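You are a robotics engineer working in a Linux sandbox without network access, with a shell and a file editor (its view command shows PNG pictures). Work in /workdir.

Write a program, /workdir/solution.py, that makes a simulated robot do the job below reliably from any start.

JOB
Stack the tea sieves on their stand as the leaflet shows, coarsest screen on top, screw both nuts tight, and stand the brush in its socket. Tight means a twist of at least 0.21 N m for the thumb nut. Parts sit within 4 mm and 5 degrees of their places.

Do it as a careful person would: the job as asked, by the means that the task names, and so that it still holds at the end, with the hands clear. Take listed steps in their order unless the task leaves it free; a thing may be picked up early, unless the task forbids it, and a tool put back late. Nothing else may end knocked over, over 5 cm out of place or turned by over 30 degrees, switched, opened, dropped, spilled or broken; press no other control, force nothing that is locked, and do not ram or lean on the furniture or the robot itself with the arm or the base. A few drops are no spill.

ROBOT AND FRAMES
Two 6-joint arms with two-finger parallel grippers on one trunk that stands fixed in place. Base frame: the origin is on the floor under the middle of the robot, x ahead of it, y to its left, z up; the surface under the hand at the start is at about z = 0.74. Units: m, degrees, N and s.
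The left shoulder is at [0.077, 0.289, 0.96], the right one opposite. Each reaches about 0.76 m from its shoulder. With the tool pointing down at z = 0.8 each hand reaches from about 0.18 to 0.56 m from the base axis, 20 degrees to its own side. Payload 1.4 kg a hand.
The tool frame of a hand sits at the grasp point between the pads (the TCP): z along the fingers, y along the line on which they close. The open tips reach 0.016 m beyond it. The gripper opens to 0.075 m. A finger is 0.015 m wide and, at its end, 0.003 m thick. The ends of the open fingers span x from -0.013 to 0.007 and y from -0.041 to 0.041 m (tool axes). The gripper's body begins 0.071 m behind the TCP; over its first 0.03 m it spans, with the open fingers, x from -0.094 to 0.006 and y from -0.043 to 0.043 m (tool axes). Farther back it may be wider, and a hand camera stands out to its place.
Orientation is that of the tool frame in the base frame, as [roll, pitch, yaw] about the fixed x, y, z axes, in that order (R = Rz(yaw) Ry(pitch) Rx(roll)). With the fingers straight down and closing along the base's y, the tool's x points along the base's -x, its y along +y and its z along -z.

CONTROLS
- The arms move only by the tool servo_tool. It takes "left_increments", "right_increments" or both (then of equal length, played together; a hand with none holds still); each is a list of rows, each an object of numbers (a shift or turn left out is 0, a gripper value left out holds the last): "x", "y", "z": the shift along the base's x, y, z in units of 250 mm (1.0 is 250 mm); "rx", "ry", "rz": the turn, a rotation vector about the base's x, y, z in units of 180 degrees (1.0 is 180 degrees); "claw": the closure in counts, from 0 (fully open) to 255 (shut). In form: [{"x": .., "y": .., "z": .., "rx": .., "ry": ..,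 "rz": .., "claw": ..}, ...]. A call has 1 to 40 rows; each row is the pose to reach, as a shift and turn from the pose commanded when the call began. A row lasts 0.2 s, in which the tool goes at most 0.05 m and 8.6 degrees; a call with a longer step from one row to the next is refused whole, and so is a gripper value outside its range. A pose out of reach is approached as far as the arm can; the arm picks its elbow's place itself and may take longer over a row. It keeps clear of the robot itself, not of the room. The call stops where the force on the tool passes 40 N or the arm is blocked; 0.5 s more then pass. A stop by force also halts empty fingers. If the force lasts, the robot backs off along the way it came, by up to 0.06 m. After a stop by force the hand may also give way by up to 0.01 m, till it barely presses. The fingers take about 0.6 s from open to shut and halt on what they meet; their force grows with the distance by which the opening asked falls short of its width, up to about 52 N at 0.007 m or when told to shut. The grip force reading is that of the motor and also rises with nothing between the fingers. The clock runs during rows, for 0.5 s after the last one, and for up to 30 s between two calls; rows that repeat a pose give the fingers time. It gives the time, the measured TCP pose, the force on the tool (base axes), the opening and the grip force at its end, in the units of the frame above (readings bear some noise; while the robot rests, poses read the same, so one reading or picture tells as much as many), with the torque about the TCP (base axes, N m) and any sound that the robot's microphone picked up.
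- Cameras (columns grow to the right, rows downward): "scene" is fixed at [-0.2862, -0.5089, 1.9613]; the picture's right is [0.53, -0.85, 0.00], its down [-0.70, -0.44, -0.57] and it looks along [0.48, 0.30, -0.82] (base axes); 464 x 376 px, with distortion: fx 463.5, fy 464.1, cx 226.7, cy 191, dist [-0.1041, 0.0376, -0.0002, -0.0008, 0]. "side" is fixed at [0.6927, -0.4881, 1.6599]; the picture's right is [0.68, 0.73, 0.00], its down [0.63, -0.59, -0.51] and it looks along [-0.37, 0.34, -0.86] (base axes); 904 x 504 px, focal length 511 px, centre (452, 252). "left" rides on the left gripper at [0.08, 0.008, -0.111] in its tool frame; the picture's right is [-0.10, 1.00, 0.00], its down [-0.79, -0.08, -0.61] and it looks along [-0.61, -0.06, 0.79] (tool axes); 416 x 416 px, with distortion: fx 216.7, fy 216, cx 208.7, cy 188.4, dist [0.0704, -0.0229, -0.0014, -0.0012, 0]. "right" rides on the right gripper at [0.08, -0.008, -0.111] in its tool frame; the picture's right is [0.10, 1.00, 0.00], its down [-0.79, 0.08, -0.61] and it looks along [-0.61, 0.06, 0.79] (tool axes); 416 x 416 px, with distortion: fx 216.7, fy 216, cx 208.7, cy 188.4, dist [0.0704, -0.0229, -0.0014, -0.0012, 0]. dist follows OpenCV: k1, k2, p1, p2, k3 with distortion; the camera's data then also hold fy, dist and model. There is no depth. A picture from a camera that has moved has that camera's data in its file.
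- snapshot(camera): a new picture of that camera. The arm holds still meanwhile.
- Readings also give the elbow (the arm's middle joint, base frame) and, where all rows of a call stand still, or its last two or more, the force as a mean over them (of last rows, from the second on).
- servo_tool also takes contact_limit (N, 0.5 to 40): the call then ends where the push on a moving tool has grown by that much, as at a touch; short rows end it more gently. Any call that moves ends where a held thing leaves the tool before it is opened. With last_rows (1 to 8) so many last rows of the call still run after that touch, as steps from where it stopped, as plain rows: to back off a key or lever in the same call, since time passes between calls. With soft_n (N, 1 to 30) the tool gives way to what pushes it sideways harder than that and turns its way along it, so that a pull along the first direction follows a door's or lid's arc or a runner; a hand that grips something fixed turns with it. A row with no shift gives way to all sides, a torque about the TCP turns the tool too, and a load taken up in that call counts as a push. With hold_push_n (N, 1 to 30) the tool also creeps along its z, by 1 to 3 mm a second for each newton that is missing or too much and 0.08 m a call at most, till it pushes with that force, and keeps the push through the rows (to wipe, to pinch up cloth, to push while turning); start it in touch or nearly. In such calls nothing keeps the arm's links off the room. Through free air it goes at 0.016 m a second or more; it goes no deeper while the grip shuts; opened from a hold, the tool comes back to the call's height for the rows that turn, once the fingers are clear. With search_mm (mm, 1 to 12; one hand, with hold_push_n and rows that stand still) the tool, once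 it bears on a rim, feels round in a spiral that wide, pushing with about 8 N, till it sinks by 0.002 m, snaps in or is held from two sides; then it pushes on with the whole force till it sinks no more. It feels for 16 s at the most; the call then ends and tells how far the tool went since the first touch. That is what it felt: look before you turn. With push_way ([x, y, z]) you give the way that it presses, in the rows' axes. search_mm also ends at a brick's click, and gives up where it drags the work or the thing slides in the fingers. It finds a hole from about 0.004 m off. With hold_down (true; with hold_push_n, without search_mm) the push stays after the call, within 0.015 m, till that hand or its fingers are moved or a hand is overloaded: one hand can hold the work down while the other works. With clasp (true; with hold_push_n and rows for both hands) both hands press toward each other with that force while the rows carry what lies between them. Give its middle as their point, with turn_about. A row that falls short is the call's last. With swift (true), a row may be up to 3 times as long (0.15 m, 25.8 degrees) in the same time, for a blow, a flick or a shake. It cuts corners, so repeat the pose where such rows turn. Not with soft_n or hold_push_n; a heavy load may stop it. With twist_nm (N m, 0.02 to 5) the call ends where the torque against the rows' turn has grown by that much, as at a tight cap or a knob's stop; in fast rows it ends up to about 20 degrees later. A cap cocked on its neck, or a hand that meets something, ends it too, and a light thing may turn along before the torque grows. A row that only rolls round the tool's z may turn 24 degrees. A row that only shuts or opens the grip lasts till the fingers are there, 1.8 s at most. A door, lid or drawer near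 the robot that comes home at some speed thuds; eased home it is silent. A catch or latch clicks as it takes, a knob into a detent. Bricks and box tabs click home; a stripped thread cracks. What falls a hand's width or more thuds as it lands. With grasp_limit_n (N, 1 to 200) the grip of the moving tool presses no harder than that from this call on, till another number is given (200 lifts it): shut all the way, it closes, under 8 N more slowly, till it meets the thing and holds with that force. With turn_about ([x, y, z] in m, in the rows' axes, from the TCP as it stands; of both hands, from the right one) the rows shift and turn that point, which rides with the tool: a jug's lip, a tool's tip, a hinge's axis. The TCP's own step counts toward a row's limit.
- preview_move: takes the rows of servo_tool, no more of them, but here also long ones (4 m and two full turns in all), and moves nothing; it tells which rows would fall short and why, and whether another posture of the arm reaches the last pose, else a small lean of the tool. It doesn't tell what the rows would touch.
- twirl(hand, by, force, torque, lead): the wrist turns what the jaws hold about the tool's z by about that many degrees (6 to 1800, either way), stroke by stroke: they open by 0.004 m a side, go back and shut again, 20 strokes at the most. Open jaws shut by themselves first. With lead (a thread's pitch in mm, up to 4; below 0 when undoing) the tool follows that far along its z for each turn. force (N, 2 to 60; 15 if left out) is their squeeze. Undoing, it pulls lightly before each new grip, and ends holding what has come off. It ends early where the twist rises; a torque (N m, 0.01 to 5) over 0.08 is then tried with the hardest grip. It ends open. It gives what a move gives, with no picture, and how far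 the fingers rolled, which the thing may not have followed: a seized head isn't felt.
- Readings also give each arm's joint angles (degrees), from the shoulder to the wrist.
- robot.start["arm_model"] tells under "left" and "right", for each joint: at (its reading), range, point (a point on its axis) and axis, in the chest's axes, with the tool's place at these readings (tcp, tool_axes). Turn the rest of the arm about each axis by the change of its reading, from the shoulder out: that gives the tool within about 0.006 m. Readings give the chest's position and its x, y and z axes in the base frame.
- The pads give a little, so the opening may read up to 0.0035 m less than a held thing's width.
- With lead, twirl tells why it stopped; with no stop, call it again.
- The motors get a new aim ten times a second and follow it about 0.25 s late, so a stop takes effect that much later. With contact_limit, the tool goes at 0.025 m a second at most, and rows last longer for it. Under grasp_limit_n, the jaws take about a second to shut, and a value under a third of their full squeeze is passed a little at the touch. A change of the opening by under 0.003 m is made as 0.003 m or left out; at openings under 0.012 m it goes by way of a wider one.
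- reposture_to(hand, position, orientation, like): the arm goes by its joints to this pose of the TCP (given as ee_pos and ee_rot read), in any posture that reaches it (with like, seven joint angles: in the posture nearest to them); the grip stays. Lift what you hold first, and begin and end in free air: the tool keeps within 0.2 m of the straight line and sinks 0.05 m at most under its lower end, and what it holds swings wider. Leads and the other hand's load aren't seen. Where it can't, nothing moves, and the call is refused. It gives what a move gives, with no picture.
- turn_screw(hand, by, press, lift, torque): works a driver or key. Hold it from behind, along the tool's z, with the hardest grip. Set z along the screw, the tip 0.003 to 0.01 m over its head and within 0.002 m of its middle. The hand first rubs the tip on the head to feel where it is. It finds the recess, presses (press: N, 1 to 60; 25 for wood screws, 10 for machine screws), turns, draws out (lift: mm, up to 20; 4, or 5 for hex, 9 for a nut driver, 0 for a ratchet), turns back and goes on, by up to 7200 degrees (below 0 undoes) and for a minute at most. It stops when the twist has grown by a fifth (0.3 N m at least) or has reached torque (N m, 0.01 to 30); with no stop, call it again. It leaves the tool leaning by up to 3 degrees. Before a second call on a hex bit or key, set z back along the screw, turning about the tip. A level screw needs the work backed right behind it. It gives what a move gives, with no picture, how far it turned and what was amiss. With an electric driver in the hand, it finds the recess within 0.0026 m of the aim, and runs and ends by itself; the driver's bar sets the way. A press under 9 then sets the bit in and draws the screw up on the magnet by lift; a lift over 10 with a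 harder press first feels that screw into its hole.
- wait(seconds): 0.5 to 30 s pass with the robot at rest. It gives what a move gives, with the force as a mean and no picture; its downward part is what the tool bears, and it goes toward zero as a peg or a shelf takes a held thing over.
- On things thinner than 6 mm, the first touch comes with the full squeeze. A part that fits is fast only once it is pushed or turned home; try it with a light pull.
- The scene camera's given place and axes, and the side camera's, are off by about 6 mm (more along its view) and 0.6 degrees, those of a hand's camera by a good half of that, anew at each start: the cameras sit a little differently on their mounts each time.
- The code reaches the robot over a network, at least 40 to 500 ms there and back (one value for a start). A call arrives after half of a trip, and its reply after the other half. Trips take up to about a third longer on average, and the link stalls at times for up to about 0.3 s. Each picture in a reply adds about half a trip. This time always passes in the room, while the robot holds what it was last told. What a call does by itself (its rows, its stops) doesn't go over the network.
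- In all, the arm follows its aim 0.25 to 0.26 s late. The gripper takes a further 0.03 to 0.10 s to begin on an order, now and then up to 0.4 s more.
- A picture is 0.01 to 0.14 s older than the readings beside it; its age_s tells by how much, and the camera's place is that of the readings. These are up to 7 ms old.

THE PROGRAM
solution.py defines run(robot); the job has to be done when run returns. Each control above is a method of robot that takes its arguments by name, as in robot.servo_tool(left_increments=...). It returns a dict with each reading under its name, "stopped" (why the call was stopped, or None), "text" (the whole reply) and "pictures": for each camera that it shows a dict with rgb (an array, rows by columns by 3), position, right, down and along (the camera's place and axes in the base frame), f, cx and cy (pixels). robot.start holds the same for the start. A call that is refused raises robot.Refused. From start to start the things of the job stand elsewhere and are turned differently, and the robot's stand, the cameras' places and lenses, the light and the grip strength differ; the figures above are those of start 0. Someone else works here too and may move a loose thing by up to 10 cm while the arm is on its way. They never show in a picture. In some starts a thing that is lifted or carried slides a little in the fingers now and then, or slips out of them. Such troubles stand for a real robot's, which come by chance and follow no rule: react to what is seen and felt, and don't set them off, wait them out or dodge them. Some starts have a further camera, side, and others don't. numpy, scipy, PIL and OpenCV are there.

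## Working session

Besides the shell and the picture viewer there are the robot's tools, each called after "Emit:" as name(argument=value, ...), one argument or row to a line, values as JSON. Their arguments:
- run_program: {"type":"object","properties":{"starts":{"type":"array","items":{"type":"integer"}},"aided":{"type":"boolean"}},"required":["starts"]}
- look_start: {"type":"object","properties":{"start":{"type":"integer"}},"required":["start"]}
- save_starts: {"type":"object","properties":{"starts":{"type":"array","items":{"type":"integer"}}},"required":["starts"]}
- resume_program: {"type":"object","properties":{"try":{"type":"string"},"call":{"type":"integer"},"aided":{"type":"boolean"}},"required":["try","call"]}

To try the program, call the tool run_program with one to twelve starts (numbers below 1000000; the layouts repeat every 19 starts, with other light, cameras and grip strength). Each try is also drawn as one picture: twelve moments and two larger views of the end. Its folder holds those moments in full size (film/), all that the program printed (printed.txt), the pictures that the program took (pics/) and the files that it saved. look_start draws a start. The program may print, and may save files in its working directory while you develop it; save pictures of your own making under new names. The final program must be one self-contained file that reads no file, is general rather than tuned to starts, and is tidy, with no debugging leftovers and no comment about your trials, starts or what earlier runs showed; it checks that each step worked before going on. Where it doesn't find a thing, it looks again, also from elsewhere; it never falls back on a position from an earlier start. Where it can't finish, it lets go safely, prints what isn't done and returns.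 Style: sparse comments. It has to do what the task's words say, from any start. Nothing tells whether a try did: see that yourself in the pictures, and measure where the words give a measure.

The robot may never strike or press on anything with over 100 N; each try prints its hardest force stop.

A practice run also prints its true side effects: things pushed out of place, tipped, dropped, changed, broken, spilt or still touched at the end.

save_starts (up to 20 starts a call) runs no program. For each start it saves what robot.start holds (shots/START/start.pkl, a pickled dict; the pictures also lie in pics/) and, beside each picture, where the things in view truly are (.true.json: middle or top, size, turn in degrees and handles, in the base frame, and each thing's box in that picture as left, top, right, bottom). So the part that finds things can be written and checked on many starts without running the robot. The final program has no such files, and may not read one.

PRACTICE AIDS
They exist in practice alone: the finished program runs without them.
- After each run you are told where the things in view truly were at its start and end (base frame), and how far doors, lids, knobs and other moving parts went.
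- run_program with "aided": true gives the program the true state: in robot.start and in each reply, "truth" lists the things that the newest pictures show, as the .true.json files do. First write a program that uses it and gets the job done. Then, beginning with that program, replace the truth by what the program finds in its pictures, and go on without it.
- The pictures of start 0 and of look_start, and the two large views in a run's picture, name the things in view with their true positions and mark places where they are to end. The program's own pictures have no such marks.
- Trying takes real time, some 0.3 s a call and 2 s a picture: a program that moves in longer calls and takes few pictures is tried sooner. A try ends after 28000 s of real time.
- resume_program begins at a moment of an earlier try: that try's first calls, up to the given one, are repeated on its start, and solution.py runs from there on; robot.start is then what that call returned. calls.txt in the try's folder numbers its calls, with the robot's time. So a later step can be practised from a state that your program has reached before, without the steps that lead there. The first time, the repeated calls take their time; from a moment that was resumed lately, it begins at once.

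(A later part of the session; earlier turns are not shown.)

Emit:
run_program(
  starts=[75,76,77,78,79,80,81,82,83,84,85,86],
)

```text
start 75: the program ran to its end; ended at 999 s after 489 calls; force stops 0; side effects: none; picture: runs/024_start75/film.png
truly, at the start (base frame, m): sieve stand middle [0.547, 0.028, 0.825], turned -85.0 degrees; catch pan middle [0.551, 0.391, 0.759], turned 90.0 degrees; sieve ring middle [0.419, 0.391, 0.765], turned 90.0 degrees; fine screen middle [0.424, -0.311, 0.756], turned 92.0 degrees; sieve ring middle [0.419, 0.259, 0.765], turned 90.0 degrees; medium screen middle [0.545, -0.181, 0.756], turned 112.0 degrees; sieve ring middle [0.551, 0.259, 0.765], turned 90.0 degrees; coarse screen middle [0.419, -0.185, 0.756], turned 132.0 degrees; sieve lid middle [0.548, -0.306, 0.761], turned 92.0 degrees; clamp bar middle [0.41, 0.04, 0.761], turned -90.0 degrees; screen brush middle [0.354, -0.045, 0.794], turned 90.0 degrees; thumb nut middle [0.355, 0.115, 0.752], turned 90.0 degrees; thumb nut middle [0.355, 0.045, 0.752], turned 90.0 degrees; clamp tray middle [0.385, 0.04, 0.752], turned -90.0 degrees; screen tray middle [0.484, -0.246, 0.746], turned -88.0 degrees; ring tray middle [0.485, 0.325, 0.746], turned -90.0 degrees
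truly, at the end (base frame, m): sieve stand middle [0.547, 0.028, 0.825], turned -85.0 degrees; catch pan middle [0.547, 0.028, 0.765], turned 14.0 degrees; sieve ring middle [0.547, 0.028, 0.827], turned 14.0 degrees; fine screen middle [0.549, 0.028, 0.795], turned 124.0 degrees; sieve ring middle [0.546, 0.028, 0.861], turned 68.0 degrees; medium screen middle [0.548, 0.028, 0.829], turned 119.0 degrees; sieve ring middle [0.547, 0.029, 0.793], turned 25.0 degrees; coarse screen middle [0.548, 0.028, 0.863], turned 145.0 degrees; sieve lid middle [0.547, 0.028, 0.891], turned 129.0 degrees; clamp bar middle [0.546, 0.029, 0.891], turned -85.0 degrees; screen brush middle [0.507, -0.053, 0.801], turned 94.0 degrees; thumb nut middle [0.54, 0.108, 0.904], turned 76.0 degrees; thumb nut middle [0.553, -0.052, 0.904], turned 70.0 degrees; ring tray middle [0.485, 0.325, 0.746], turned -90.0 degrees; screen tray middle [0.484, -0.246, 0.746], turned -88.0 degrees
486 DONE
calls 489 real 3423

start 76: the program ran to its end; ended at 880 s after 510 calls; force stops 0; side effects: none; picture: runs/024_start76/film.png
truly, at the start (base frame, m): sieve stand middle [0.464, 0.011, 0.825], turned -92.0 degrees; catch pan middle [0.451, 0.341, 0.759], turned 90.0 degrees; sieve ring middle [0.319, 0.341, 0.765], turned 90.0 degrees; fine screen middle [0.33, -0.378, 0.756], turned 89.0 degrees; sieve ring middle [0.319, 0.209, 0.765], turned 90.0 degrees; medium screen middle [0.458, -0.255, 0.756], turned 109.0 degrees; sieve ring middle [0.451, 0.209, 0.765], turned 90.0 degrees; coarse screen middle [0.333, -0.252, 0.756], turned 129.0 degrees; sieve lid middle [0.454, -0.38, 0.761], turned 89.0 degrees; clamp bar middle [0.304, -0.043, 0.761], turned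 -92.0 degrees; screen brush middle [0.245, -0.126, 0.794], turned 88.0 degrees; thumb nut middle [0.252, 0.034, 0.752], turned 88.0 degrees; thumb nut middle [0.25, -0.036, 0.752], turned 88.0 degrees; clamp tray middle [0.279, -0.042, 0.752], turned -92.0 degrees; screen tray middle [0.394, -0.317, 0.746], turned -91.0 degrees; ring tray middle [0.385, 0.275, 0.746], turned -90.0 degrees
truly, at the end (base frame, m): sieve stand middle [0.464, 0.011, 0.825], turned -92.0 degrees; catch pan middle [0.464, 0.011, 0.765], turned 8.0 degrees; sieve ring middle [0.464, 0.012, 0.861], turned 37.0 degrees; fine screen middle [0.465, 0.011, 0.795], turned 44.0 degrees; sieve ring middle [0.463, 0.011, 0.827], turned 88.0 degrees; medium screen middle [0.465, 0.011, 0.829], turned 118.0 degrees; sieve ring middle [0.463, 0.011, 0.793], turned 49.0 degrees; coarse screen middle [0.466, 0.011, 0.863], turned -162.0 degrees; sieve lid middle [0.465, 0.012, 0.891], turned 135.0 degrees; clamp bar middle [0.465, 0.011, 0.891], turned -92.0 degrees; screen brush middle [0.414, -0.065, 0.801], turned 168.0 degrees; thumb nut middle [0.467, 0.091, 0.904], turned -177.0 degrees; thumb nut middle [0.461, -0.069, 0.904], turned -33.0 degrees; screen tray middle [0.394, -0.317, 0.746], turned -91.0 degrees; ring tray middle [0.385, 0.275, 0.746], turned -90.0 degrees; green t-shirt middle [0.567, 0.552, 0.777], its own corners (two of the hem, then the upper outer ends) [[0.557, 0.469, 0.742], [0.539, 0.559, 0.742], [0.668, 0.569, 0.741], [0.492, 0.495, 0.741]], the middle of its top edge [0.636, 0.64, 0.747], 17% lying open
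54 Trying again, as the fine screen is not where it was
507 DONE
calls 510 real 2927

start 77: the program ran to its end; ended at 1001 s after 567 calls; force stops 0; side effects: none; picture: runs/024_start77/film.png
truly, at the start (base frame, m): sieve stand middle [0.442, 0.083, 0.825], turned -93.0 degrees; catch pan middle [0.464, 0.429, 0.759], turned 86.0 degrees; sieve ring middle [0.333, 0.439, 0.765], turned 86.0 degrees; fine screen middle [0.318, -0.268, 0.756], turned 22.0 degrees; sieve ring middle [0.323, 0.307, 0.765], turned 86.0 degrees; medium screen middle [0.448, -0.127, 0.756], turned 110.0 degrees; sieve ring middle [0.454, 0.297, 0.765], turned 86.0 degrees; coarse screen middle [0.322, -0.127, 0.756], turned 130.0 degrees; sieve lid middle [0.447, -0.252, 0.761], turned 90.0 degrees; clamp bar middle [0.31, 0.09, 0.761], turned -90.0 degrees; screen brush middle [0.254, 0.005, 0.794], turned 90.0 degrees; thumb nut middle [0.255, 0.165, 0.752], turned 90.0 degrees; thumb nut middle [0.255, 0.095, 0.752], turned 90.0 degrees; clamp tray middle [0.285, 0.09, 0.752], turned -90.0 degrees; screen tray middle [0.385, -0.19, 0.746], turned -90.0 degrees; ring tray middle [0.393, 0.368, 0.746], turned -94.0 degrees
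truly, at the end (base frame, m): sieve stand middle [0.442, 0.083, 0.825], turned -93.0 degrees; catch pan middle [0.442, 0.083, 0.765], turned -20.0 degrees; sieve ring middle [0.442, 0.082, 0.861], turned 26.0 degrees; fine screen middle [0.442, 0.083, 0.795], turned 92.0 degrees; sieve ring middle [0.442, 0.082, 0.827], turned 49.0 degrees; medium screen middle [0.443, 0.082, 0.829], turned 139.0 degrees; sieve ring middle [0.441, 0.082, 0.793], turned 2.0 degrees; coarse screen middle [0.442, 0.082, 0.863], turned 163.0 degrees; sieve lid middle [0.442, 0.082, 0.891], turned 127.0 degrees; clamp bar middle [0.442, 0.082, 0.891], turned -93.0 degrees; screen brush middle [0.391, 0.007, 0.801], turned -2.0 degrees; thumb nut middle [0.438, 0.003, 0.904], turned -22.0 degrees; thumb nut middle [0.446, 0.163, 0.904], turned -171.0 degrees; ring tray middle [0.393, 0.368, 0.746], turned -94.0 degrees; screen tray middle [0.385, -0.19, 0.746], turned -90.0 degrees; clamp tray middle [0.284, 0.089, 0.752], turned -90.0 degrees
148 Trying again, as the coarse screen is not where it was
564 DONE
calls 567 real 3366

start 78: the program ran to its end; ended at 964 s after 519 calls; force stops 0; side effects: none; picture: runs/024_start78/film.png
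truly, at the start (base frame, m): sieve stand middle [0.556, 0.157, 0.825], turned -83.0 degrees; catch pan middle [0.55, 0.484, 0.759], turned 90.0 degrees; sieve ring middle [0.418, 0.485, 0.765], turned 90.0 degrees; fine screen middle [0.418, -0.195, 0.756], turned 87.0 degrees; sieve ring middle [0.418, 0.353, 0.765], turned 90.0 degrees; medium screen middle [0.55, -0.077, 0.756], turned 107.0 degrees; sieve ring middle [0.55, 0.352, 0.765], turned 90.0 degrees; coarse screen middle [0.425, -0.07, 0.756], turned 127.0 degrees; sieve lid middle [0.542, -0.201, 0.761], turned 87.0 degrees; clamp bar middle [0.41, 0.14, 0.761], turned -90.0 degrees; screen brush middle [0.354, 0.055, 0.794], turned 90.0 degrees; thumb nut middle [0.355, 0.215, 0.752], turned 90.0 degrees; thumb nut middle [0.355, 0.145, 0.752], turned 90.0 degrees; clamp tray middle [0.385, 0.14, 0.752], turned -90.0 degrees; screen tray middle [0.484, -0.136, 0.746], turned -93.0 degrees; ring tray middle [0.484, 0.419, 0.746], turned -90.0 degrees
truly, at the end (base frame, m): sieve stand middle [0.556, 0.157, 0.825], turned -83.0 degrees; catch pan middle [0.557, 0.157, 0.765], turned -20.0 degrees; sieve ring middle [0.556, 0.157, 0.827], turned -16.0 degrees; fine screen middle [0.558, 0.157, 0.795], turned 135.0 degrees; sieve ring middle [0.556, 0.157, 0.793], turned 24.0 degrees; medium screen middle [0.557, 0.157, 0.829], turned 134.0 degrees; sieve ring middle [0.556, 0.157, 0.861], turned 57.0 degrees; coarse screen middle [0.555, 0.158, 0.863], turned 144.0 degrees; sieve lid middle [0.556, 0.157, 0.891], turned 127.0 degrees; clamp bar middle [0.555, 0.157, 0.891], turned -83.0 degrees; screen brush middle [0.519, 0.074, 0.801], turned 61.0 degrees; thumb nut middle [0.546, 0.236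, 0.904], turned 84.0 degrees; thumb nut middle [0.566, 0.078, 0.904], turned 64.0 degrees; ring tray middle [0.484, 0.419, 0.746], turned -90.0 degrees; clamp tray middle [0.384, 0.139, 0.752], turned -90.0 degrees; screen tray middle [0.484, -0.136, 0.746], turned -93.0 degrees
55 Found pan [561. 484. 759.] tilt 1 0.93
516 DONE
calls 519 real 3003

start 79: the program ran to its end; ended at 1086 s after 494 calls; force stops 0; side effects: none; picture: runs/024_start79/film.png
truly, at the start (base frame, m): sieve stand middle [0.512, 0.105, 0.825], turned 91.0 degrees; catch pan middle [0.502, 0.432, 0.759], turned 86.0 degrees; sieve ring middle [0.37, 0.441, 0.765], turned 86.0 degrees; fine screen middle [0.367, -0.278, 0.756], turned 88.0 degrees; sieve ring middle [0.362, 0.309, 0.765], turned 86.0 degrees; medium screen middle [0.496, -0.156, 0.756], turned 108.0 degrees; sieve ring middle [0.494, 0.301, 0.765], turned 86.0 degrees; coarse screen middle [0.371, -0.153, 0.756], turned 128.0 degrees; sieve lid middle [0.492, -0.281, 0.761], turned 88.0 degrees; clamp bar middle [0.354, 0.077, 0.761], turned -91.0 degrees; screen brush middle [0.296, -0.007, 0.794], turned 89.0 degrees; thumb nut middle [0.3, 0.153, 0.752], turned 89.0 degrees; thumb nut middle [0.299, 0.083, 0.752], turned 89.0 degrees; clamp tray middle [0.329, 0.078, 0.752], turned -91.0 degrees; screen tray middle [0.432, -0.217, 0.746], turned -92.0 degrees; ring tray middle [0.432, 0.371, 0.746], turned -94.0 degrees
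truly, at the end (base frame, m): sieve stand middle [0.512, 0.105, 0.825], turned 91.0 degrees; catch pan middle [0.513, 0.105, 0.765], turned -13.0 degrees; sieve ring middle [0.514, 0.105, 0.827], turned -5.0 degrees; fine screen middle [0.513, 0.105, 0.795], turned 156.0 degrees; sieve ring middle [0.513, 0.105, 0.793], turned 1.0 degrees; medium screen middle [0.515, 0.105, 0.829], turned 146.0 degrees; sieve ring middle [0.513, 0.104, 0.861], turned 44.0 degrees; coarse screen middle [0.514, 0.104, 0.863], turned 148.0 degrees; sieve lid middle [0.513, 0.104, 0.891], turned 131.0 degrees; clamp bar middle [0.512, 0.104, 0.891], turned -89.0 degrees; screen brush middle [0.558, 0.183, 0.801], turned 103.0 degrees; thumb nut middle [0.511, 0.185, 0.904], turned 96.0 degrees; thumb nut middle [0.513, 0.025, 0.904], turned -35.0 degrees; ring tray middle [0.432, 0.371, 0.746], turned -94.0 degrees; screen tray middle [0.432, -0.217, 0.746], turned -92.0 degrees; clamp tray middle [0.328, 0.078, 0.752], turned -92.0 degrees
460 Trying again, as the brush doesn't sit right
493 Found brush [551. 182. 801.] tilt 1 0.92
493 DONE
calls 494 real 3324

start 80: the program ran to its end; ended at 997 s after 485 calls; force stops 0; side effects: none; picture: runs/024_start80/film.png
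truly, at the start (base frame, m): sieve stand middle [0.443, 0.03, 0.825], turned -85.0 degrees; catch pan middle [0.449, 0.396, 0.759], turned 90.0 degrees; sieve ring middle [0.317, 0.396, 0.765], turned 90.0 degrees; fine screen middle [0.329, -0.303, 0.756], turned 92.0 degrees; sieve ring middle [0.317, 0.264, 0.765], turned 90.0 degrees; medium screen middle [0.45, -0.174, 0.756], turned 112.0 degrees; sieve ring middle [0.449, 0.264, 0.765], turned 90.0 degrees; coarse screen middle [0.324, -0.178, 0.756], turned 132.0 degrees; sieve lid middle [0.453, -0.298, 0.761], turned 92.0 degrees; clamp bar middle [0.31, 0.04, 0.761], turned -90.0 degrees; screen brush middle [0.254, -0.045, 0.794], turned 90.0 degrees; thumb nut middle [0.255, 0.115, 0.752], turned 90.0 degrees; thumb nut middle [0.255, 0.045, 0.752], turned 90.0 degrees; screen tray middle [0.389, -0.239, 0.746], turned -88.0 degrees; clamp tray middle [0.285, 0.04, 0.752], turned -90.0 degrees; ring tray middle [0.383, 0.33, 0.746], turned -90.0 degrees
truly, at the end (base frame, m): sieve stand middle [0.443, 0.03, 0.825], turned -86.0 degrees; catch pan middle [0.444, 0.03, 0.765], turned -7.0 degrees; sieve ring middle [0.444, 0.029, 0.861], turned 37.0 degrees; fine screen middle [0.445, 0.03, 0.795], turned 172.0 degrees; sieve ring middle [0.443, 0.028, 0.793], turned 38.0 degrees; medium screen middle [0.445, 0.029, 0.829], turned 110.0 degrees; sieve ring middle [0.444, 0.029, 0.827], turned 14.0 degrees; coarse screen middle [0.445, 0.029, 0.863], turned 135.0 degrees; sieve lid middle [0.445, 0.029, 0.891], turned 131.0 degrees; clamp bar middle [0.443, 0.03, 0.891], turned -86.0 degrees; screen brush middle [0.402, -0.051, 0.801], turned -8.0 degrees; thumb nut middle [0.449, -0.05, 0.904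], turned -30.0 degrees; thumb nut middle [0.437, 0.11, 0.904], turned -165.0 degrees; ring tray middle [0.383, 0.33, 0.746], turned -90.0 degrees; screen tray middle [0.389, -0.239, 0.746], turned -88.0 degrees; green t-shirt middle [0.567, 0.602, 0.777], its own corners (two of the hem, then the upper outer ends) [[0.557, 0.519, 0.742], [0.539, 0.609, 0.742], [0.668, 0.619, 0.741], [0.492, 0.545, 0.741]], the middle of its top edge [0.636, 0.69, 0.747], 17% lying open
49 Trying again, as the ring slipped out of the fingers
55 Found ring [317. 266. 765.] tilt 0 0.96
482 DONE
calls 485 real 3068

start 81: the program ran to its end; ended at 1133 s after 592 calls; force stops 0; side effects: none; picture: runs/024_start81/film.png
truly, at the start (base frame, m): sieve stand middle [0.593, 0.024, 0.825], turned -82.0 degrees; catch pan middle [0.601, 0.391, 0.759], turned 90.0 degrees; sieve ring middle [0.469, 0.391, 0.765], turned 90.0 degrees; fine screen middle [0.467, -0.319, 0.756], turned -91.0 degrees; sieve ring middle [0.469, 0.259, 0.765], turned 90.0 degrees; medium screen middle [0.598, -0.178, 0.756], turned 108.0 degrees; sieve ring middle [0.601, 0.259, 0.765], turned 90.0 degrees; coarse screen middle [0.472, -0.174, 0.756], turned 128.0 degrees; sieve lid middle [0.593, -0.303, 0.761], turned 88.0 degrees; clamp bar middle [0.46, 0.054, 0.761], turned -89.0 degrees; screen brush middle [0.405, -0.032, 0.794], turned 91.0 degrees; thumb nut middle [0.404, 0.128, 0.752], turned 91.0 degrees; thumb nut middle [0.405, 0.058, 0.752], turned 91.0 degrees; clamp tray middle [0.435, 0.053, 0.752], turned -89.0 degrees; screen tray middle [0.533, -0.239, 0.746], turned -92.0 degrees; ring tray middle [0.535, 0.325, 0.746], turned -90.0 degrees
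truly, at the end (base frame, m): sieve stand middle [0.593, 0.023, 0.825], turned -82.0 degrees; catch pan middle [0.592, 0.024, 0.765], turned 17.0 degrees; sieve ring middle [0.592, 0.023, 0.861], turned 37.0 degrees; fine screen middle [0.595, 0.025, 0.795], turned -49.0 degrees; sieve ring middle [0.592, 0.023, 0.827], turned 64.0 degrees; medium screen middle [0.594, 0.024, 0.829], turned 127.0 degrees; sieve ring middle [0.593, 0.024, 0.793], turned 37.0 degrees; coarse screen middle [0.593, 0.023, 0.863], turned 142.0 degrees; sieve lid middle [0.593, 0.023, 0.891], turned 122.0 degrees; clamp bar middle [0.592, 0.024, 0.891], turned -82.0 degrees; screen brush middle [0.557, -0.061, 0.801], turned 75.0 degrees; thumb nut middle [0.604, -0.056, 0.904], turned 61.0 degrees; thumb nut middle [0.581, 0.103, 0.904], turned 42.0 degrees; ring tray middle [0.535, 0.325, 0.746], turned -90.0 degrees; screen tray middle [0.533, -0.239, 0.746], turned -92.0 degrees
589 DONE
calls 592 real 3847

start 82: the program ran to its end; ended at 983 s after 516 calls; force stops 0; side effects: none; picture: runs/024_start82/film.png
truly, at the start (base frame, m): sieve stand middle [0.429, 0.137, 0.825], turned -93.0 degrees; catch pan middle [0.455, 0.483, 0.759], turned 88.0 degrees; sieve ring middle [0.323, 0.486, 0.765], turned 88.0 degrees; fine screen middle [0.319, -0.23, 0.756], turned 100.0 degrees; sieve ring middle [0.319, 0.354, 0.765], turned 88.0 degrees; medium screen middle [0.421, -0.085, 0.756], turned 120.0 degrees; sieve ring middle [0.451, 0.351, 0.765], turned 88.0 degrees; coarse screen middle [0.297, -0.107, 0.756], turned 140.0 degrees; sieve lid middle [0.442, -0.208, 0.761], turned 100.0 degrees; clamp bar middle [0.31, 0.14, 0.761], turned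 -90.0 degrees; screen brush middle [0.254, 0.055, 0.794], turned 90.0 degrees; thumb nut middle [0.255, 0.215, 0.752], turned 90.0 degrees; thumb nut middle [0.255, 0.145, 0.752], turned 90.0 degrees; ring tray middle [0.387, 0.419, 0.746], turned -92.0 degrees; screen tray middle [0.37, -0.158, 0.746], turned -80.0 degrees; clamp tray middle [0.285, 0.14, 0.752], turned -90.0 degrees
truly, at the end (base frame, m): sieve stand middle [0.429, 0.137, 0.825], turned -94.0 degrees; catch pan middle [0.429, 0.136, 0.765], turned -28.0 degrees; sieve ring middle [0.43, 0.137, 0.861], turned 20.0 degrees; fine screen middle [0.43, 0.136, 0.795], turned 149.0 degrees; sieve ring middle [0.43, 0.136, 0.793], turned -29.0 degrees; medium screen middle [0.432, 0.136, 0.829], turned 146.0 degrees; sieve ring middle [0.431, 0.136, 0.827], turned -6.0 degrees; sieve lid middle [0.43, 0.137, 0.891], turned 137.0 degrees; clamp bar middle [0.429, 0.136, 0.891], turned -93.0 degrees; screen brush middle [0.376, 0.061, 0.801], turned 8.0 degrees; thumb nut middle [0.434, 0.216, 0.904], turned -167.0 degrees; thumb nut middle [0.424, 0.057, 0.904], turned -20.0 degrees; ring tray middle [0.387, 0.418, 0.746], turned -91.0 degrees; clamp tray middle [0.283, 0.138, 0.752], turned -90.0 degrees; screen tray middle [0.37, -0.158, 0.746], turned -80.0 degrees
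51 Trying again, as the ring slipped out of the fingers
56 Found ring [330. 346. 765.] tilt 0 0.96
513 DONE
calls 516 real 3090

start 83: the program ran to its end; ended at 1005 s after 544 calls; force stops 0; side effects: none; picture: runs/024_start83/film.png
truly, at the start (base frame, m): sieve stand middle [0.501, 0.154, 0.825], turned -83.0 degrees; catch pan middle [0.501, 0.491, 0.759], turned 90.0 degrees; sieve ring middle [0.369, 0.491, 0.765], turned 90.0 degrees; fine screen middle [0.373, -0.202, 0.756], turned 89.0 degrees; sieve ring middle [0.369, 0.359, 0.765], turned 90.0 degrees; medium screen middle [0.5, -0.078, 0.756], turned 109.0 degrees; sieve ring middle [0.501, 0.359, 0.765], turned 90.0 degrees; coarse screen middle [0.374, -0.076, 0.756], turned 129.0 degrees; sieve lid middle [0.497, -0.203, 0.761], turned 89.0 degrees; clamp bar middle [0.357, 0.152, 0.761], turned -91.0 degrees; screen brush middle [0.3, 0.067, 0.794], turned 89.0 degrees; thumb nut middle [0.303, 0.227, 0.752], turned 89.0 degrees; thumb nut middle [0.302, 0.157, 0.752], turned 89.0 degrees; clamp tray middle [0.332, 0.152, 0.752], turned -91.0 degrees; screen tray middle [0.436, -0.14, 0.746], turned -91.0 degrees; ring tray middle [0.435, 0.425, 0.746], turned -90.0 degrees
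truly, at the end (base frame, m): sieve stand middle [0.5, 0.154, 0.825], turned -83.0 degrees; catch pan middle [0.5, 0.154, 0.765], turned -6.0 degrees; sieve ring middle [0.501, 0.153, 0.861], turned 38.0 degrees; fine screen middle [0.502, 0.154, 0.795], turned 140.0 degrees; sieve ring middle [0.501, 0.153, 0.827], turned 5.0 degrees; medium screen middle [0.502, 0.154, 0.829], turned 141.0 degrees; sieve ring middle [0.501, 0.154, 0.793], turned 7.0 degrees; coarse screen middle [0.502, 0.153, 0.863], turned 155.0 degrees; sieve lid middle [0.501, 0.153, 0.891], turned 118.0 degrees; clamp bar middle [0.5, 0.155, 0.891], turned -83.0 degrees; screen brush middle [0.462, 0.071, 0.801], turned 48.0 degrees; thumb nut middle [0.491, 0.234, 0.904], turned 23.0 degrees; thumb nut middle [0.51, 0.075, 0.904], turned 82.0 degrees; ring tray middle [0.435, 0.425, 0.746], turned -90.0 degrees; clamp tray middle [0.332, 0.151, 0.752], turned -90.0 degrees; screen tray middle [0.436, -0.14, 0.746], turned -91.0 degrees
541 DONE
calls 544 real 3296

start 84: the program ran to its end; ended at 1208 s after 644 calls; force stops 0; side effects: none; picture: runs/024_start84/film.png
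truly, at the start (base frame, m): sieve stand middle [0.562, 0.155, 0.825], turned -92.0 degrees; catch pan middle [0.551, 0.491, 0.759], turned 90.0 degrees; sieve ring middle [0.419, 0.491, 0.765], turned 90.0 degrees; fine screen middle [0.429, -0.215, 0.756], turned 91.0 degrees; sieve ring middle [0.419, 0.359, 0.765], turned 90.0 degrees; medium screen middle [0.551, -0.087, 0.756], turned 111.0 degrees; sieve ring middle [0.551, 0.359, 0.765], turned 90.0 degrees; coarse screen middle [0.426, -0.09, 0.756], turned 131.0 degrees; sieve lid middle [0.554, -0.211, 0.761], turned 91.0 degrees; clamp bar middle [0.403, 0.155, 0.761], turned -86.0 degrees; screen brush middle [0.354, 0.066, 0.794], turned 94.0 degrees; thumb nut middle [0.343, 0.225, 0.752], turned 94.0 degrees; thumb nut middle [0.348, 0.156, 0.752], turned 94.0 degrees; clamp tray middle [0.378, 0.153, 0.752], turned -86.0 degrees; ring tray middle [0.485, 0.425, 0.746], turned -90.0 degrees; screen tray middle [0.49, -0.151, 0.746], turned -89.0 degrees
truly, at the end (base frame, m): sieve stand middle [0.562, 0.155, 0.825], turned -92.0 degrees; catch pan middle [0.563, 0.154, 0.765], turned -25.0 degrees; sieve ring middle [0.562, 0.155, 0.827], turned -2.0 degrees; fine screen middle [0.564, 0.155, 0.795], turned 134.0 degrees; sieve ring middle [0.562, 0.154, 0.793], turned 16.0 degrees; medium screen middle [0.563, 0.156, 0.829], turned 133.0 degrees; sieve ring middle [0.562, 0.155, 0.861], turned 54.0 degrees; coarse screen middle [0.563, 0.155, 0.863], turned 160.0 degrees; sieve lid middle [0.562, 0.155, 0.891], turned 139.0 degrees; clamp bar middle [0.562, 0.155, 0.891], turned -92.0 degrees; screen brush middle [0.511, 0.078, 0.801], turned 66.0 degrees; thumb nut middle [0.565, 0.234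, 0.904], turned 102.0 degrees; thumb nut middle [0.559, 0.075, 0.904], turned 46.0 degrees; ring tray middle [0.485, 0.425, 0.746], turned -90.0 degrees; clamp tray middle [0.378, 0.151, 0.752], turned -86.0 degrees; screen tray middle [0.49, -0.151, 0.746], turned -89.0 degrees
641 DONE
calls 644 real 3963

start 85: the program ran to its end; ended at 1136 s after 483 calls; force stops 0; side effects: none; picture: runs/024_start85/film.png
truly, at the start (base frame, m): sieve stand middle [0.527, -0.062, 0.825], turned -91.0 degrees; catch pan middle [0.551, 0.291, 0.759], turned 90.0 degrees; sieve ring middle [0.419, 0.291, 0.765], turned 90.0 degrees; fine screen middle [0.421, -0.398, 0.756], turned 90.0 degrees; sieve ring middle [0.419, 0.159, 0.765], turned 90.0 degrees; medium screen middle [0.546, -0.271, 0.756], turned 110.0 degrees; sieve ring middle [0.551, 0.159, 0.765], turned 90.0 degrees; coarse screen middle [0.42, -0.272, 0.756], turned 130.0 degrees; sieve lid middle [0.546, -0.396, 0.761], turned 90.0 degrees; clamp bar middle [0.403, -0.063, 0.761], turned -85.0 degrees; screen brush middle [0.354, -0.152, 0.794], turned 95.0 degrees; thumb nut middle [0.342, 0.008, 0.752], turned 95.0 degrees; thumb nut middle [0.348, -0.062, 0.752], turned 95.0 degrees; clamp tray middle [0.378, -0.065, 0.752], turned -85.0 degrees; screen tray middle [0.483, -0.335, 0.746], turned -90.0 degrees; ring tray middle [0.485, 0.225, 0.746], turned -90.0 degrees
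truly, at the end (base frame, m): sieve stand middle [0.527, -0.062, 0.825], turned -91.0 degrees; catch pan middle [0.527, -0.062, 0.765], turned 12.0 degrees; sieve ring middle [0.528, -0.061, 0.827], turned 33.0 degrees; fine screen middle [0.527, -0.062, 0.795], turned 117.0 degrees; sieve ring middle [0.528, -0.062, 0.793], turned 33.0 degrees; medium screen middle [0.528, -0.062, 0.829], turned 122.0 degrees; sieve ring middle [0.527, -0.061, 0.861], turned 29.0 degrees; coarse screen middle [0.526, -0.061, 0.863], turned 154.0 degrees; sieve lid middle [0.527, -0.061, 0.891], turned 131.0 degrees; clamp bar middle [0.526, -0.062, 0.891], turned -92.0 degrees; screen brush middle [0.477, -0.138, 0.801], turned 142.0 degrees; thumb nut middle [0.525, -0.142, 0.904], turned 49.0 degrees; thumb nut middle [0.529, 0.018, 0.904], turned 5.0 degrees; screen tray middle [0.483, -0.335, 0.746], turned -90.0 degrees; ring tray middle [0.485, 0.225, 0.746], turned -90.0 degrees; clamp tray middle [0.377, -0.066, 0.752], turned -86.0 degrees
135 Trying again, as the ring slipped out of the fingers
140 Found ring [391.  54. 782.] tilt 10 0.86
480 DONE
calls 483 real 3518

start 86: the program ran to its end; ended at 1071 s after 553 calls; force stops 0; side effects: none; picture: runs/024_start86/film.png
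truly, at the start (base frame, m): sieve stand middle [0.49, 0.033, 0.825], turned -82.0 degrees; catch pan middle [0.501, 0.391, 0.759], turned 90.0 degrees; sieve ring middle [0.369, 0.391, 0.765], turned 90.0 degrees; fine screen middle [0.381, -0.311, 0.756], turned 94.0 degrees; sieve ring middle [0.369, 0.259, 0.765], turned 90.0 degrees; medium screen middle [0.498, -0.178, 0.756], turned 114.0 degrees; sieve ring middle [0.501, 0.259, 0.765], turned 90.0 degrees; coarse screen middle [0.373, -0.186, 0.756], turned 134.0 degrees; sieve lid middle [0.506, -0.302, 0.761], turned 94.0 degrees; clamp bar middle [0.36, 0.04, 0.761], turned -90.0 degrees; screen brush middle [0.304, -0.045, 0.794], turned 90.0 degrees; thumb nut middle [0.305, 0.115, 0.752], turned 90.0 degrees; thumb nut middle [0.305, 0.045, 0.752], turned 90.0 degrees; clamp tray middle [0.335, 0.04, 0.752], turned -90.0 degrees; screen tray middle [0.44, -0.244, 0.746], turned -86.0 degrees; ring tray middle [0.435, 0.325, 0.746], turned -90.0 degrees
truly, at the end (base frame, m): sieve stand middle [0.49, 0.033, 0.825], turned -82.0 degrees; catch pan middle [0.489, 0.033, 0.765], turned -9.0 degrees; sieve ring middle [0.489, 0.034, 0.827], turned 14.0 degrees; fine screen middle [0.49, 0.034, 0.795], turned 113.0 degrees; sieve ring middle [0.489, 0.034, 0.861], turned 63.0 degrees; medium screen middle [0.491, 0.034, 0.829], turned 129.0 degrees; sieve ring middle [0.489, 0.034, 0.793], turned 30.0 degrees; coarse screen middle [0.489, 0.034, 0.863], turned 168.0 degrees; sieve lid middle [0.489, 0.033, 0.891], turned 137.0 degrees; clamp bar middle [0.49, 0.033, 0.891], turned -82.0 degrees; screen brush middle [0.454, -0.051, 0.801], turned 13.0 degrees; thumb nut middle [0.478, 0.112,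 0.904], turned 91.0 degrees; thumb nut middle [0.501, -0.046, 0.904], turned 40.0 degrees; ring tray middle [0.435, 0.325, 0.746], turned -90.0 degrees; screen tray middle [0.44, -0.244, 0.746], turned -86.0 degrees; green t-shirt middle [0.617, 0.602, 0.777], its own corners (two of the hem, then the upper outer ends) [[0.607, 0.519, 0.742], [0.589, 0.609, 0.742], [0.718, 0.619, 0.741], [0.542, 0.545, 0.741]], the middle of its top edge [0.686, 0.69, 0.747], 17% lying open
550 DONE
calls 553 real 3551
```

```bash
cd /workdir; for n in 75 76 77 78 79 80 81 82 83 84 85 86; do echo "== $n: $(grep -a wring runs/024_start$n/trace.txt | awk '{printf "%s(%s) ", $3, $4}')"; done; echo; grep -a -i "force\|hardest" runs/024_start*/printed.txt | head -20
```

```text
== 75: 0.34(2187) 0.43(2211) 0.44(2179) 0.40(2188) 0.36(2166) 0.45(2193) 
== 76: 0.37(2172) 0.50(2187) 0.48(2174) 0.60(2192) 0.41(2175) 0.41(2190) 
== 77: 0.31(2178) 0.44(2187) 0.54(2199) 0.38(2193) 0.20(2205) 0.40(2229) 0.27(2244) 0.24(2259) 0.27(2271) 0.31(2286) 0.24(2295) 0.28(2311) 0.28(2326) 0.32(2344) 0.50(2175) 0.35(2187) 
== 78: 0.31(2194) 0.42(2209) 0.39(2224) 0.47(2171) 0.46(2183) 0.39(2178) 0.39(2193) 
== 79: 0.34(2182) 0.41(2197) 0.40(2172) 0.40(2184) 0.43(2178) 0.39(2199) 
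== 80: 0.34(2167) 0.38(2176) 0.45(2168) 0.43(2183) 0.44(2172) 0.47(2187) 
== 81: 0.35(2217) 0.22(2232) 0.24(2241) 0.22(2256) 0.25(2262) 0.23(2277) 0.25(2295) 0.24(2313) 0.28(2328) 0.37(2361) 0.30(2382) 0.21(2202) 0.40(2211) 0.39(2226) 0.42(2169) 0.37(2178) 
== 82: 0.35(2179) 0.44(2197) 0.12(2186) 0.45(2213) 0.36(2222) 0.46(2175) 0.47(2190) 
== 83: 0.40(2186) 0.46(2210) 0.34(2174) 0.46(2192) 0.20(2175) 0.24(2190) 0.29(2205) 0.25(2220) 0.50(2250) 0.38(2259) 
== 84: 0.39(2185) 0.06(2194) 0.02(2210) 0.03(2226) 0.12(2238) 0.36(2262) 0.21(2277) 0.15(2289) 0.34(2328) 0.24(2343) 0.29(2355) 0.28(2370) 0.23(2388) 0.31(2406) 0.27(2424) 0.29(2439) 0.37(2180) 0.41(2201) 0.28(2178) 0.33(2196) 0.35(2202) 
== 85: 0.39(2173) 0.37(2182) 0.41(2164) 0.41(2170) 0.47(2169) 0.50(2181) 
== 86: 0.42(2189) 0.49(2198) 0.40(2185) 0.22(2194) 0.36(2215) 0.23(2227) 0.41(2251) 0.22(2263) 0.39(2284) 0.30(2299) 0.31(2315) 0.32(2330) 0.32(2345) 0.20(2190) 0.42(2196) 0.42(2202) 
```

```bash
cd /workdir && tail -32 runs/024_start79/trace.txt | cut -c1-170; echo; grep -a -A14 "coarse screen" runs/024_start82/trace.txt | cut -c1-170 | head -24
```

```text
      @360 stroke True 808 M 0.15 b 181 [-1.  -2.4 -0.7] 0.0285 0.85 
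      @362 stroke True 923 M 0.08 b 180 [-0.5 -2.1  0.2] 0.0285 0.85 
      @365 stroke True 1039 M 0.19 b 181 [-0.8 -1.1 -0.9] 0.0285 0.86 
      @367 stroke True 1155 M 0.06 b 180 [-0.7 -1.9  2.1] 0.0285 0.86 
      @369 stroke True 1270 M 0.05 b 180 [-0.6 -1.3  1.2] 0.0289 0.86 
      @371 stroke True 1386 M 0.20 b 181 [-0.7 -0.5  1.6] 0.0289 0.86 
      @374 stroke True 1501 M 0.15 b 181 [-0.5 -1.3  0.1] 0.0289 0.86 
      @376 stroke True 1616 M -0.01 b 181 [-1.1 -2.1  1. ] 0.0285 0.86 
      @378 stroke True 1732 M 0.13 b 180 [-1.  -1.4 -0.5] 0.0285 0.86 
      @380 stroke True 1848 M 0.15 b 180 [-0.8 -1.3  1.3] 0.0281 0.86 
      @383 stroke True 1963 M 0.12 b 181 [-0.6 -2.1  0.4] 0.0285 0.91 
      @385 stroke True 2079 M 0.10 b 181 [-1.6 -2.2  1.4] 0.0289 0.91 
      @388 stroke False 2157 M 0.02 b 217 [ 0.5 -2.4  0.9] 0.0289 0.91 
      @399 wring 0.40 2172 M 0.08 b 244 [ 0.6 -0.2 -1. ] 0.0444 0.94 
      @408 wring 0.40 2184 M 0.07 b 247 [ 0.   0.2 -0.5] 0.0444 0.93 
mark 410
@410 screw left tilt 22 196 316
      @425 wring 0.43 2178 M 0.09 b 259 [ 1.9  0.4 -1.1] 0.044 0.94 
      @437 wring 0.39 2199 M 0.10 b 256 [ 2.7  0.2 -1.3] 0.044 0.94 
mark 439
@439 brush left [288.  -7. 744.] tilt -45 lean 0 az 71
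   @448 held 0.0129 0.00! tilt 0.5 
   @449 over [ 1.1 -1.4 45.6] tilt 0.5 az 84 roll 0
      @456 nudge [ 0.4 -0.3 18.1] tilt 0.1 0.00! 0.95 0.9
      @457 nudge [ 0.4 -0.8  0.5] tilt 0.2 0.00! 0.95 0.3
   @460 left False [ 0.4 -0.8  0. ] tilt 0.0 0.00! 0.92 
Trying again, as the brush doesn't sit right
@461 find brush
      recognised brush [558. 183. 794.] tilt 0 0.86
      recognised brush [551. 182. 801.] tilt 1 0.92
Found brush [551. 182. 801.] tilt 1 0.92
DONE

      recognised coarse screen [ 315. -105.  756.] tilt 0 0.95
      recognised lid [ 442. -206.  761.] tilt 0 0.98
      recognised bar [317. 145. 761.] tilt 0 0.91
      recognised tray [294. 143. 753.] tilt 0 0.96
      recognised brush [261.  59. 795.] tilt 1 0.91
      recognised ring [324. 357. 765.] tilt 0 1.00
      recognised ring [456. 353. 765.] tilt 0 1.00
      recognised nut [260. 148. 752.] tilt 0 1.00
      recognised nut [260. 218. 752.] tilt 0 0.91
      recognised fine screen [ 324. -228.  756.] tilt 0 1.00
      recognised pan [455. 485. 759.] tilt 0 1.00
      recognised ring [323. 487. 765.] tilt 0 0.97
@18 survey, unknown: []
mark 18
@18 pan left [455. 484. 744.] tilt 22 lean 0 az 28
--
@166 coarse screen left [ 300. -106.  744.] tilt 22 lean 0 az -55
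   @175 held 0.0118 0.89 tilt 0.2 
   @176 over [-0.3 -2.  52.6] tilt 0.3 az -21 roll 0
      @181 nudge [-2.   0.5 22.9] tilt 0.2 0.82 0.82 -0.9
      @182 nudge [-0.5  0.7  0.1] tilt 0.3 0.82 0.82 1.6
      @183 nudge [0.  0.6 0.1] tilt 0.3 0.82 0.82 0.8
   @186 left True [-0.8  1.6 -0.4] tilt 0.4 0.89 0.87 
mark 186
```

View /workdir/runs/024_start79/film.png

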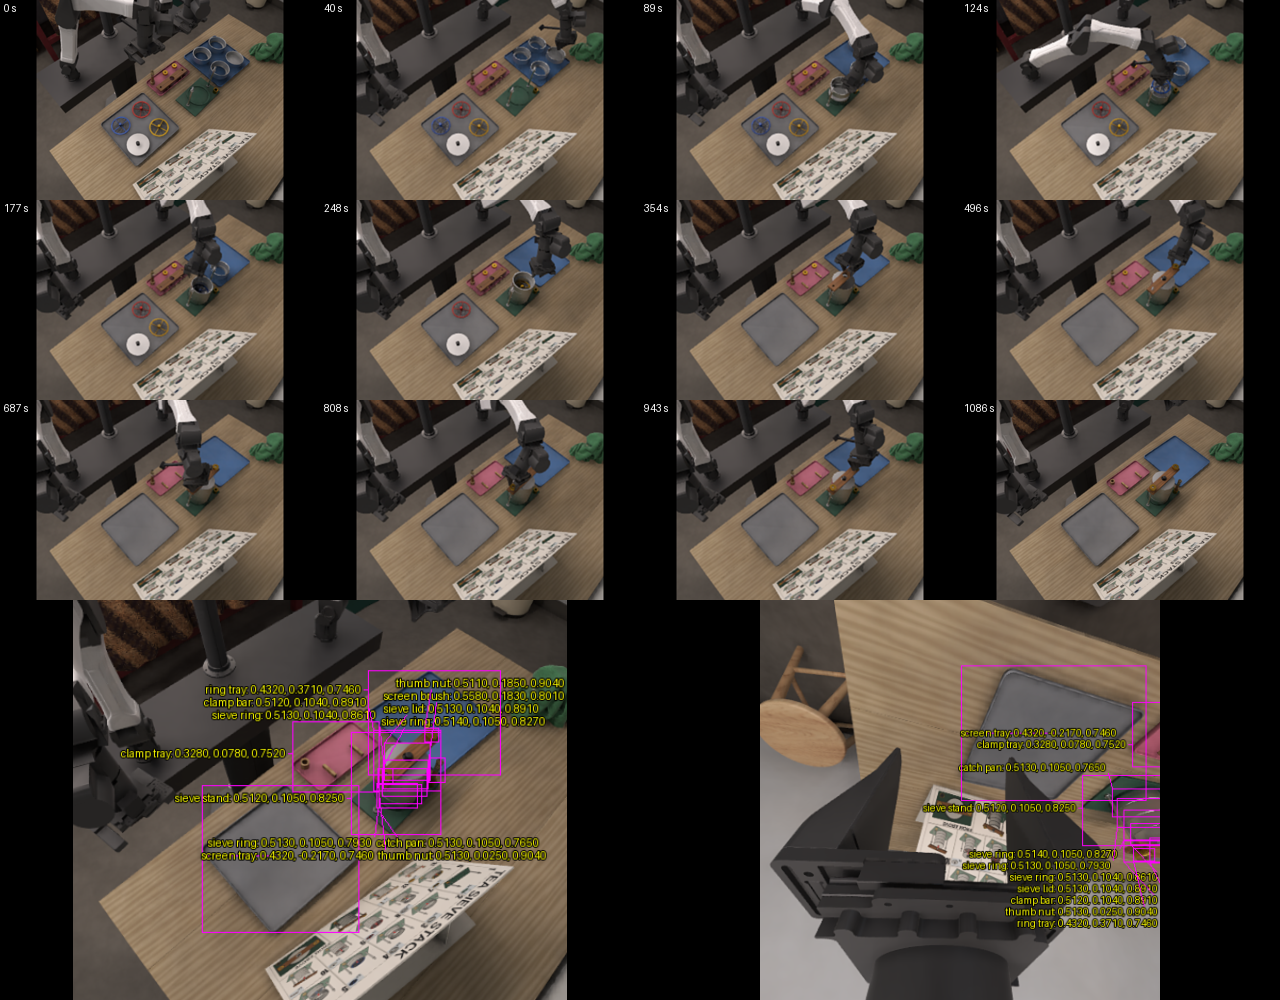

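```bash
cd /workdir; ls dev; cat dev/calls.py
```

```text
b1.py
b2.py
b3.py
b4.py
ba0.py
ba1.py
ba2.py
calls.py
devrun.py
e1.py
e2.py
e2a.py
e2b.py
e5.py
e8.py
e9.py
ed.py
explore_base.py
fing.py
from.py
full.py
g0.py
g1.py
h_err.py
inject.py
jq.py
k1.py
k2.py
lagdata.py
lagdump.py
lib.py
lint.py
m1.py
m2.py
m3.py
m4.py
m56.py
mont.py
moved.py
p1.py
p2.py
p3.py
rp.py
show.py
spy.py
t1.py
t10.py
t11.py
t12.py
t2.py
t2b.py
t3.py
t4.py
t5.py
t6.py
t7.py
t8.py
t9.py
t_kin.py
tr.py
vis0.py
w1.py
w2.py
w3.py
w4.py
w5.py
w6.py
"""calls.py RUN first last: prints the calls of a run."""
import pickle,numpy as np,sys
LOG,M=pickle.load(open(f'/workdir/runs/{sys.argv[1]}/log.pkl','rb'))
a,b=int(sys.argv[2]),int(sys.argv[3])
print('marks',sorted(M))
for k in range(a,min(b+1,len(LOG))):
    n,kw,r=LOG[k]
    key=[x for x in kw if 'increments' in x]
    s=str({x:kw[x] for x in kw if 'increments' not in x} or '')
    if key:
        rows=kw[key[0]]; h=key[0].split('_')[0]; l=rows[-1]
        s+=f" {h} n={len(rows)} d={np.round([l['x']*250,l['y']*250,l['z']*250],1)} r={np.round([l['rx']*180,l['ry']*180,l['rz']*180],1)} claw={l.get('claw')} pos={r[h+'_ee_pos']} rot={r[h+'_ee_rot']} F={r[h+'_ft_force']} M={r[h+'_wrist_torque']} w={r[h+'_grip_width']}"
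    print(k,r.get('t'),n[:5],s,r.get('stopped') or '',*[r[x] for x in r if 'reach' in x or 'sound' in x or 'heard' in x])
```

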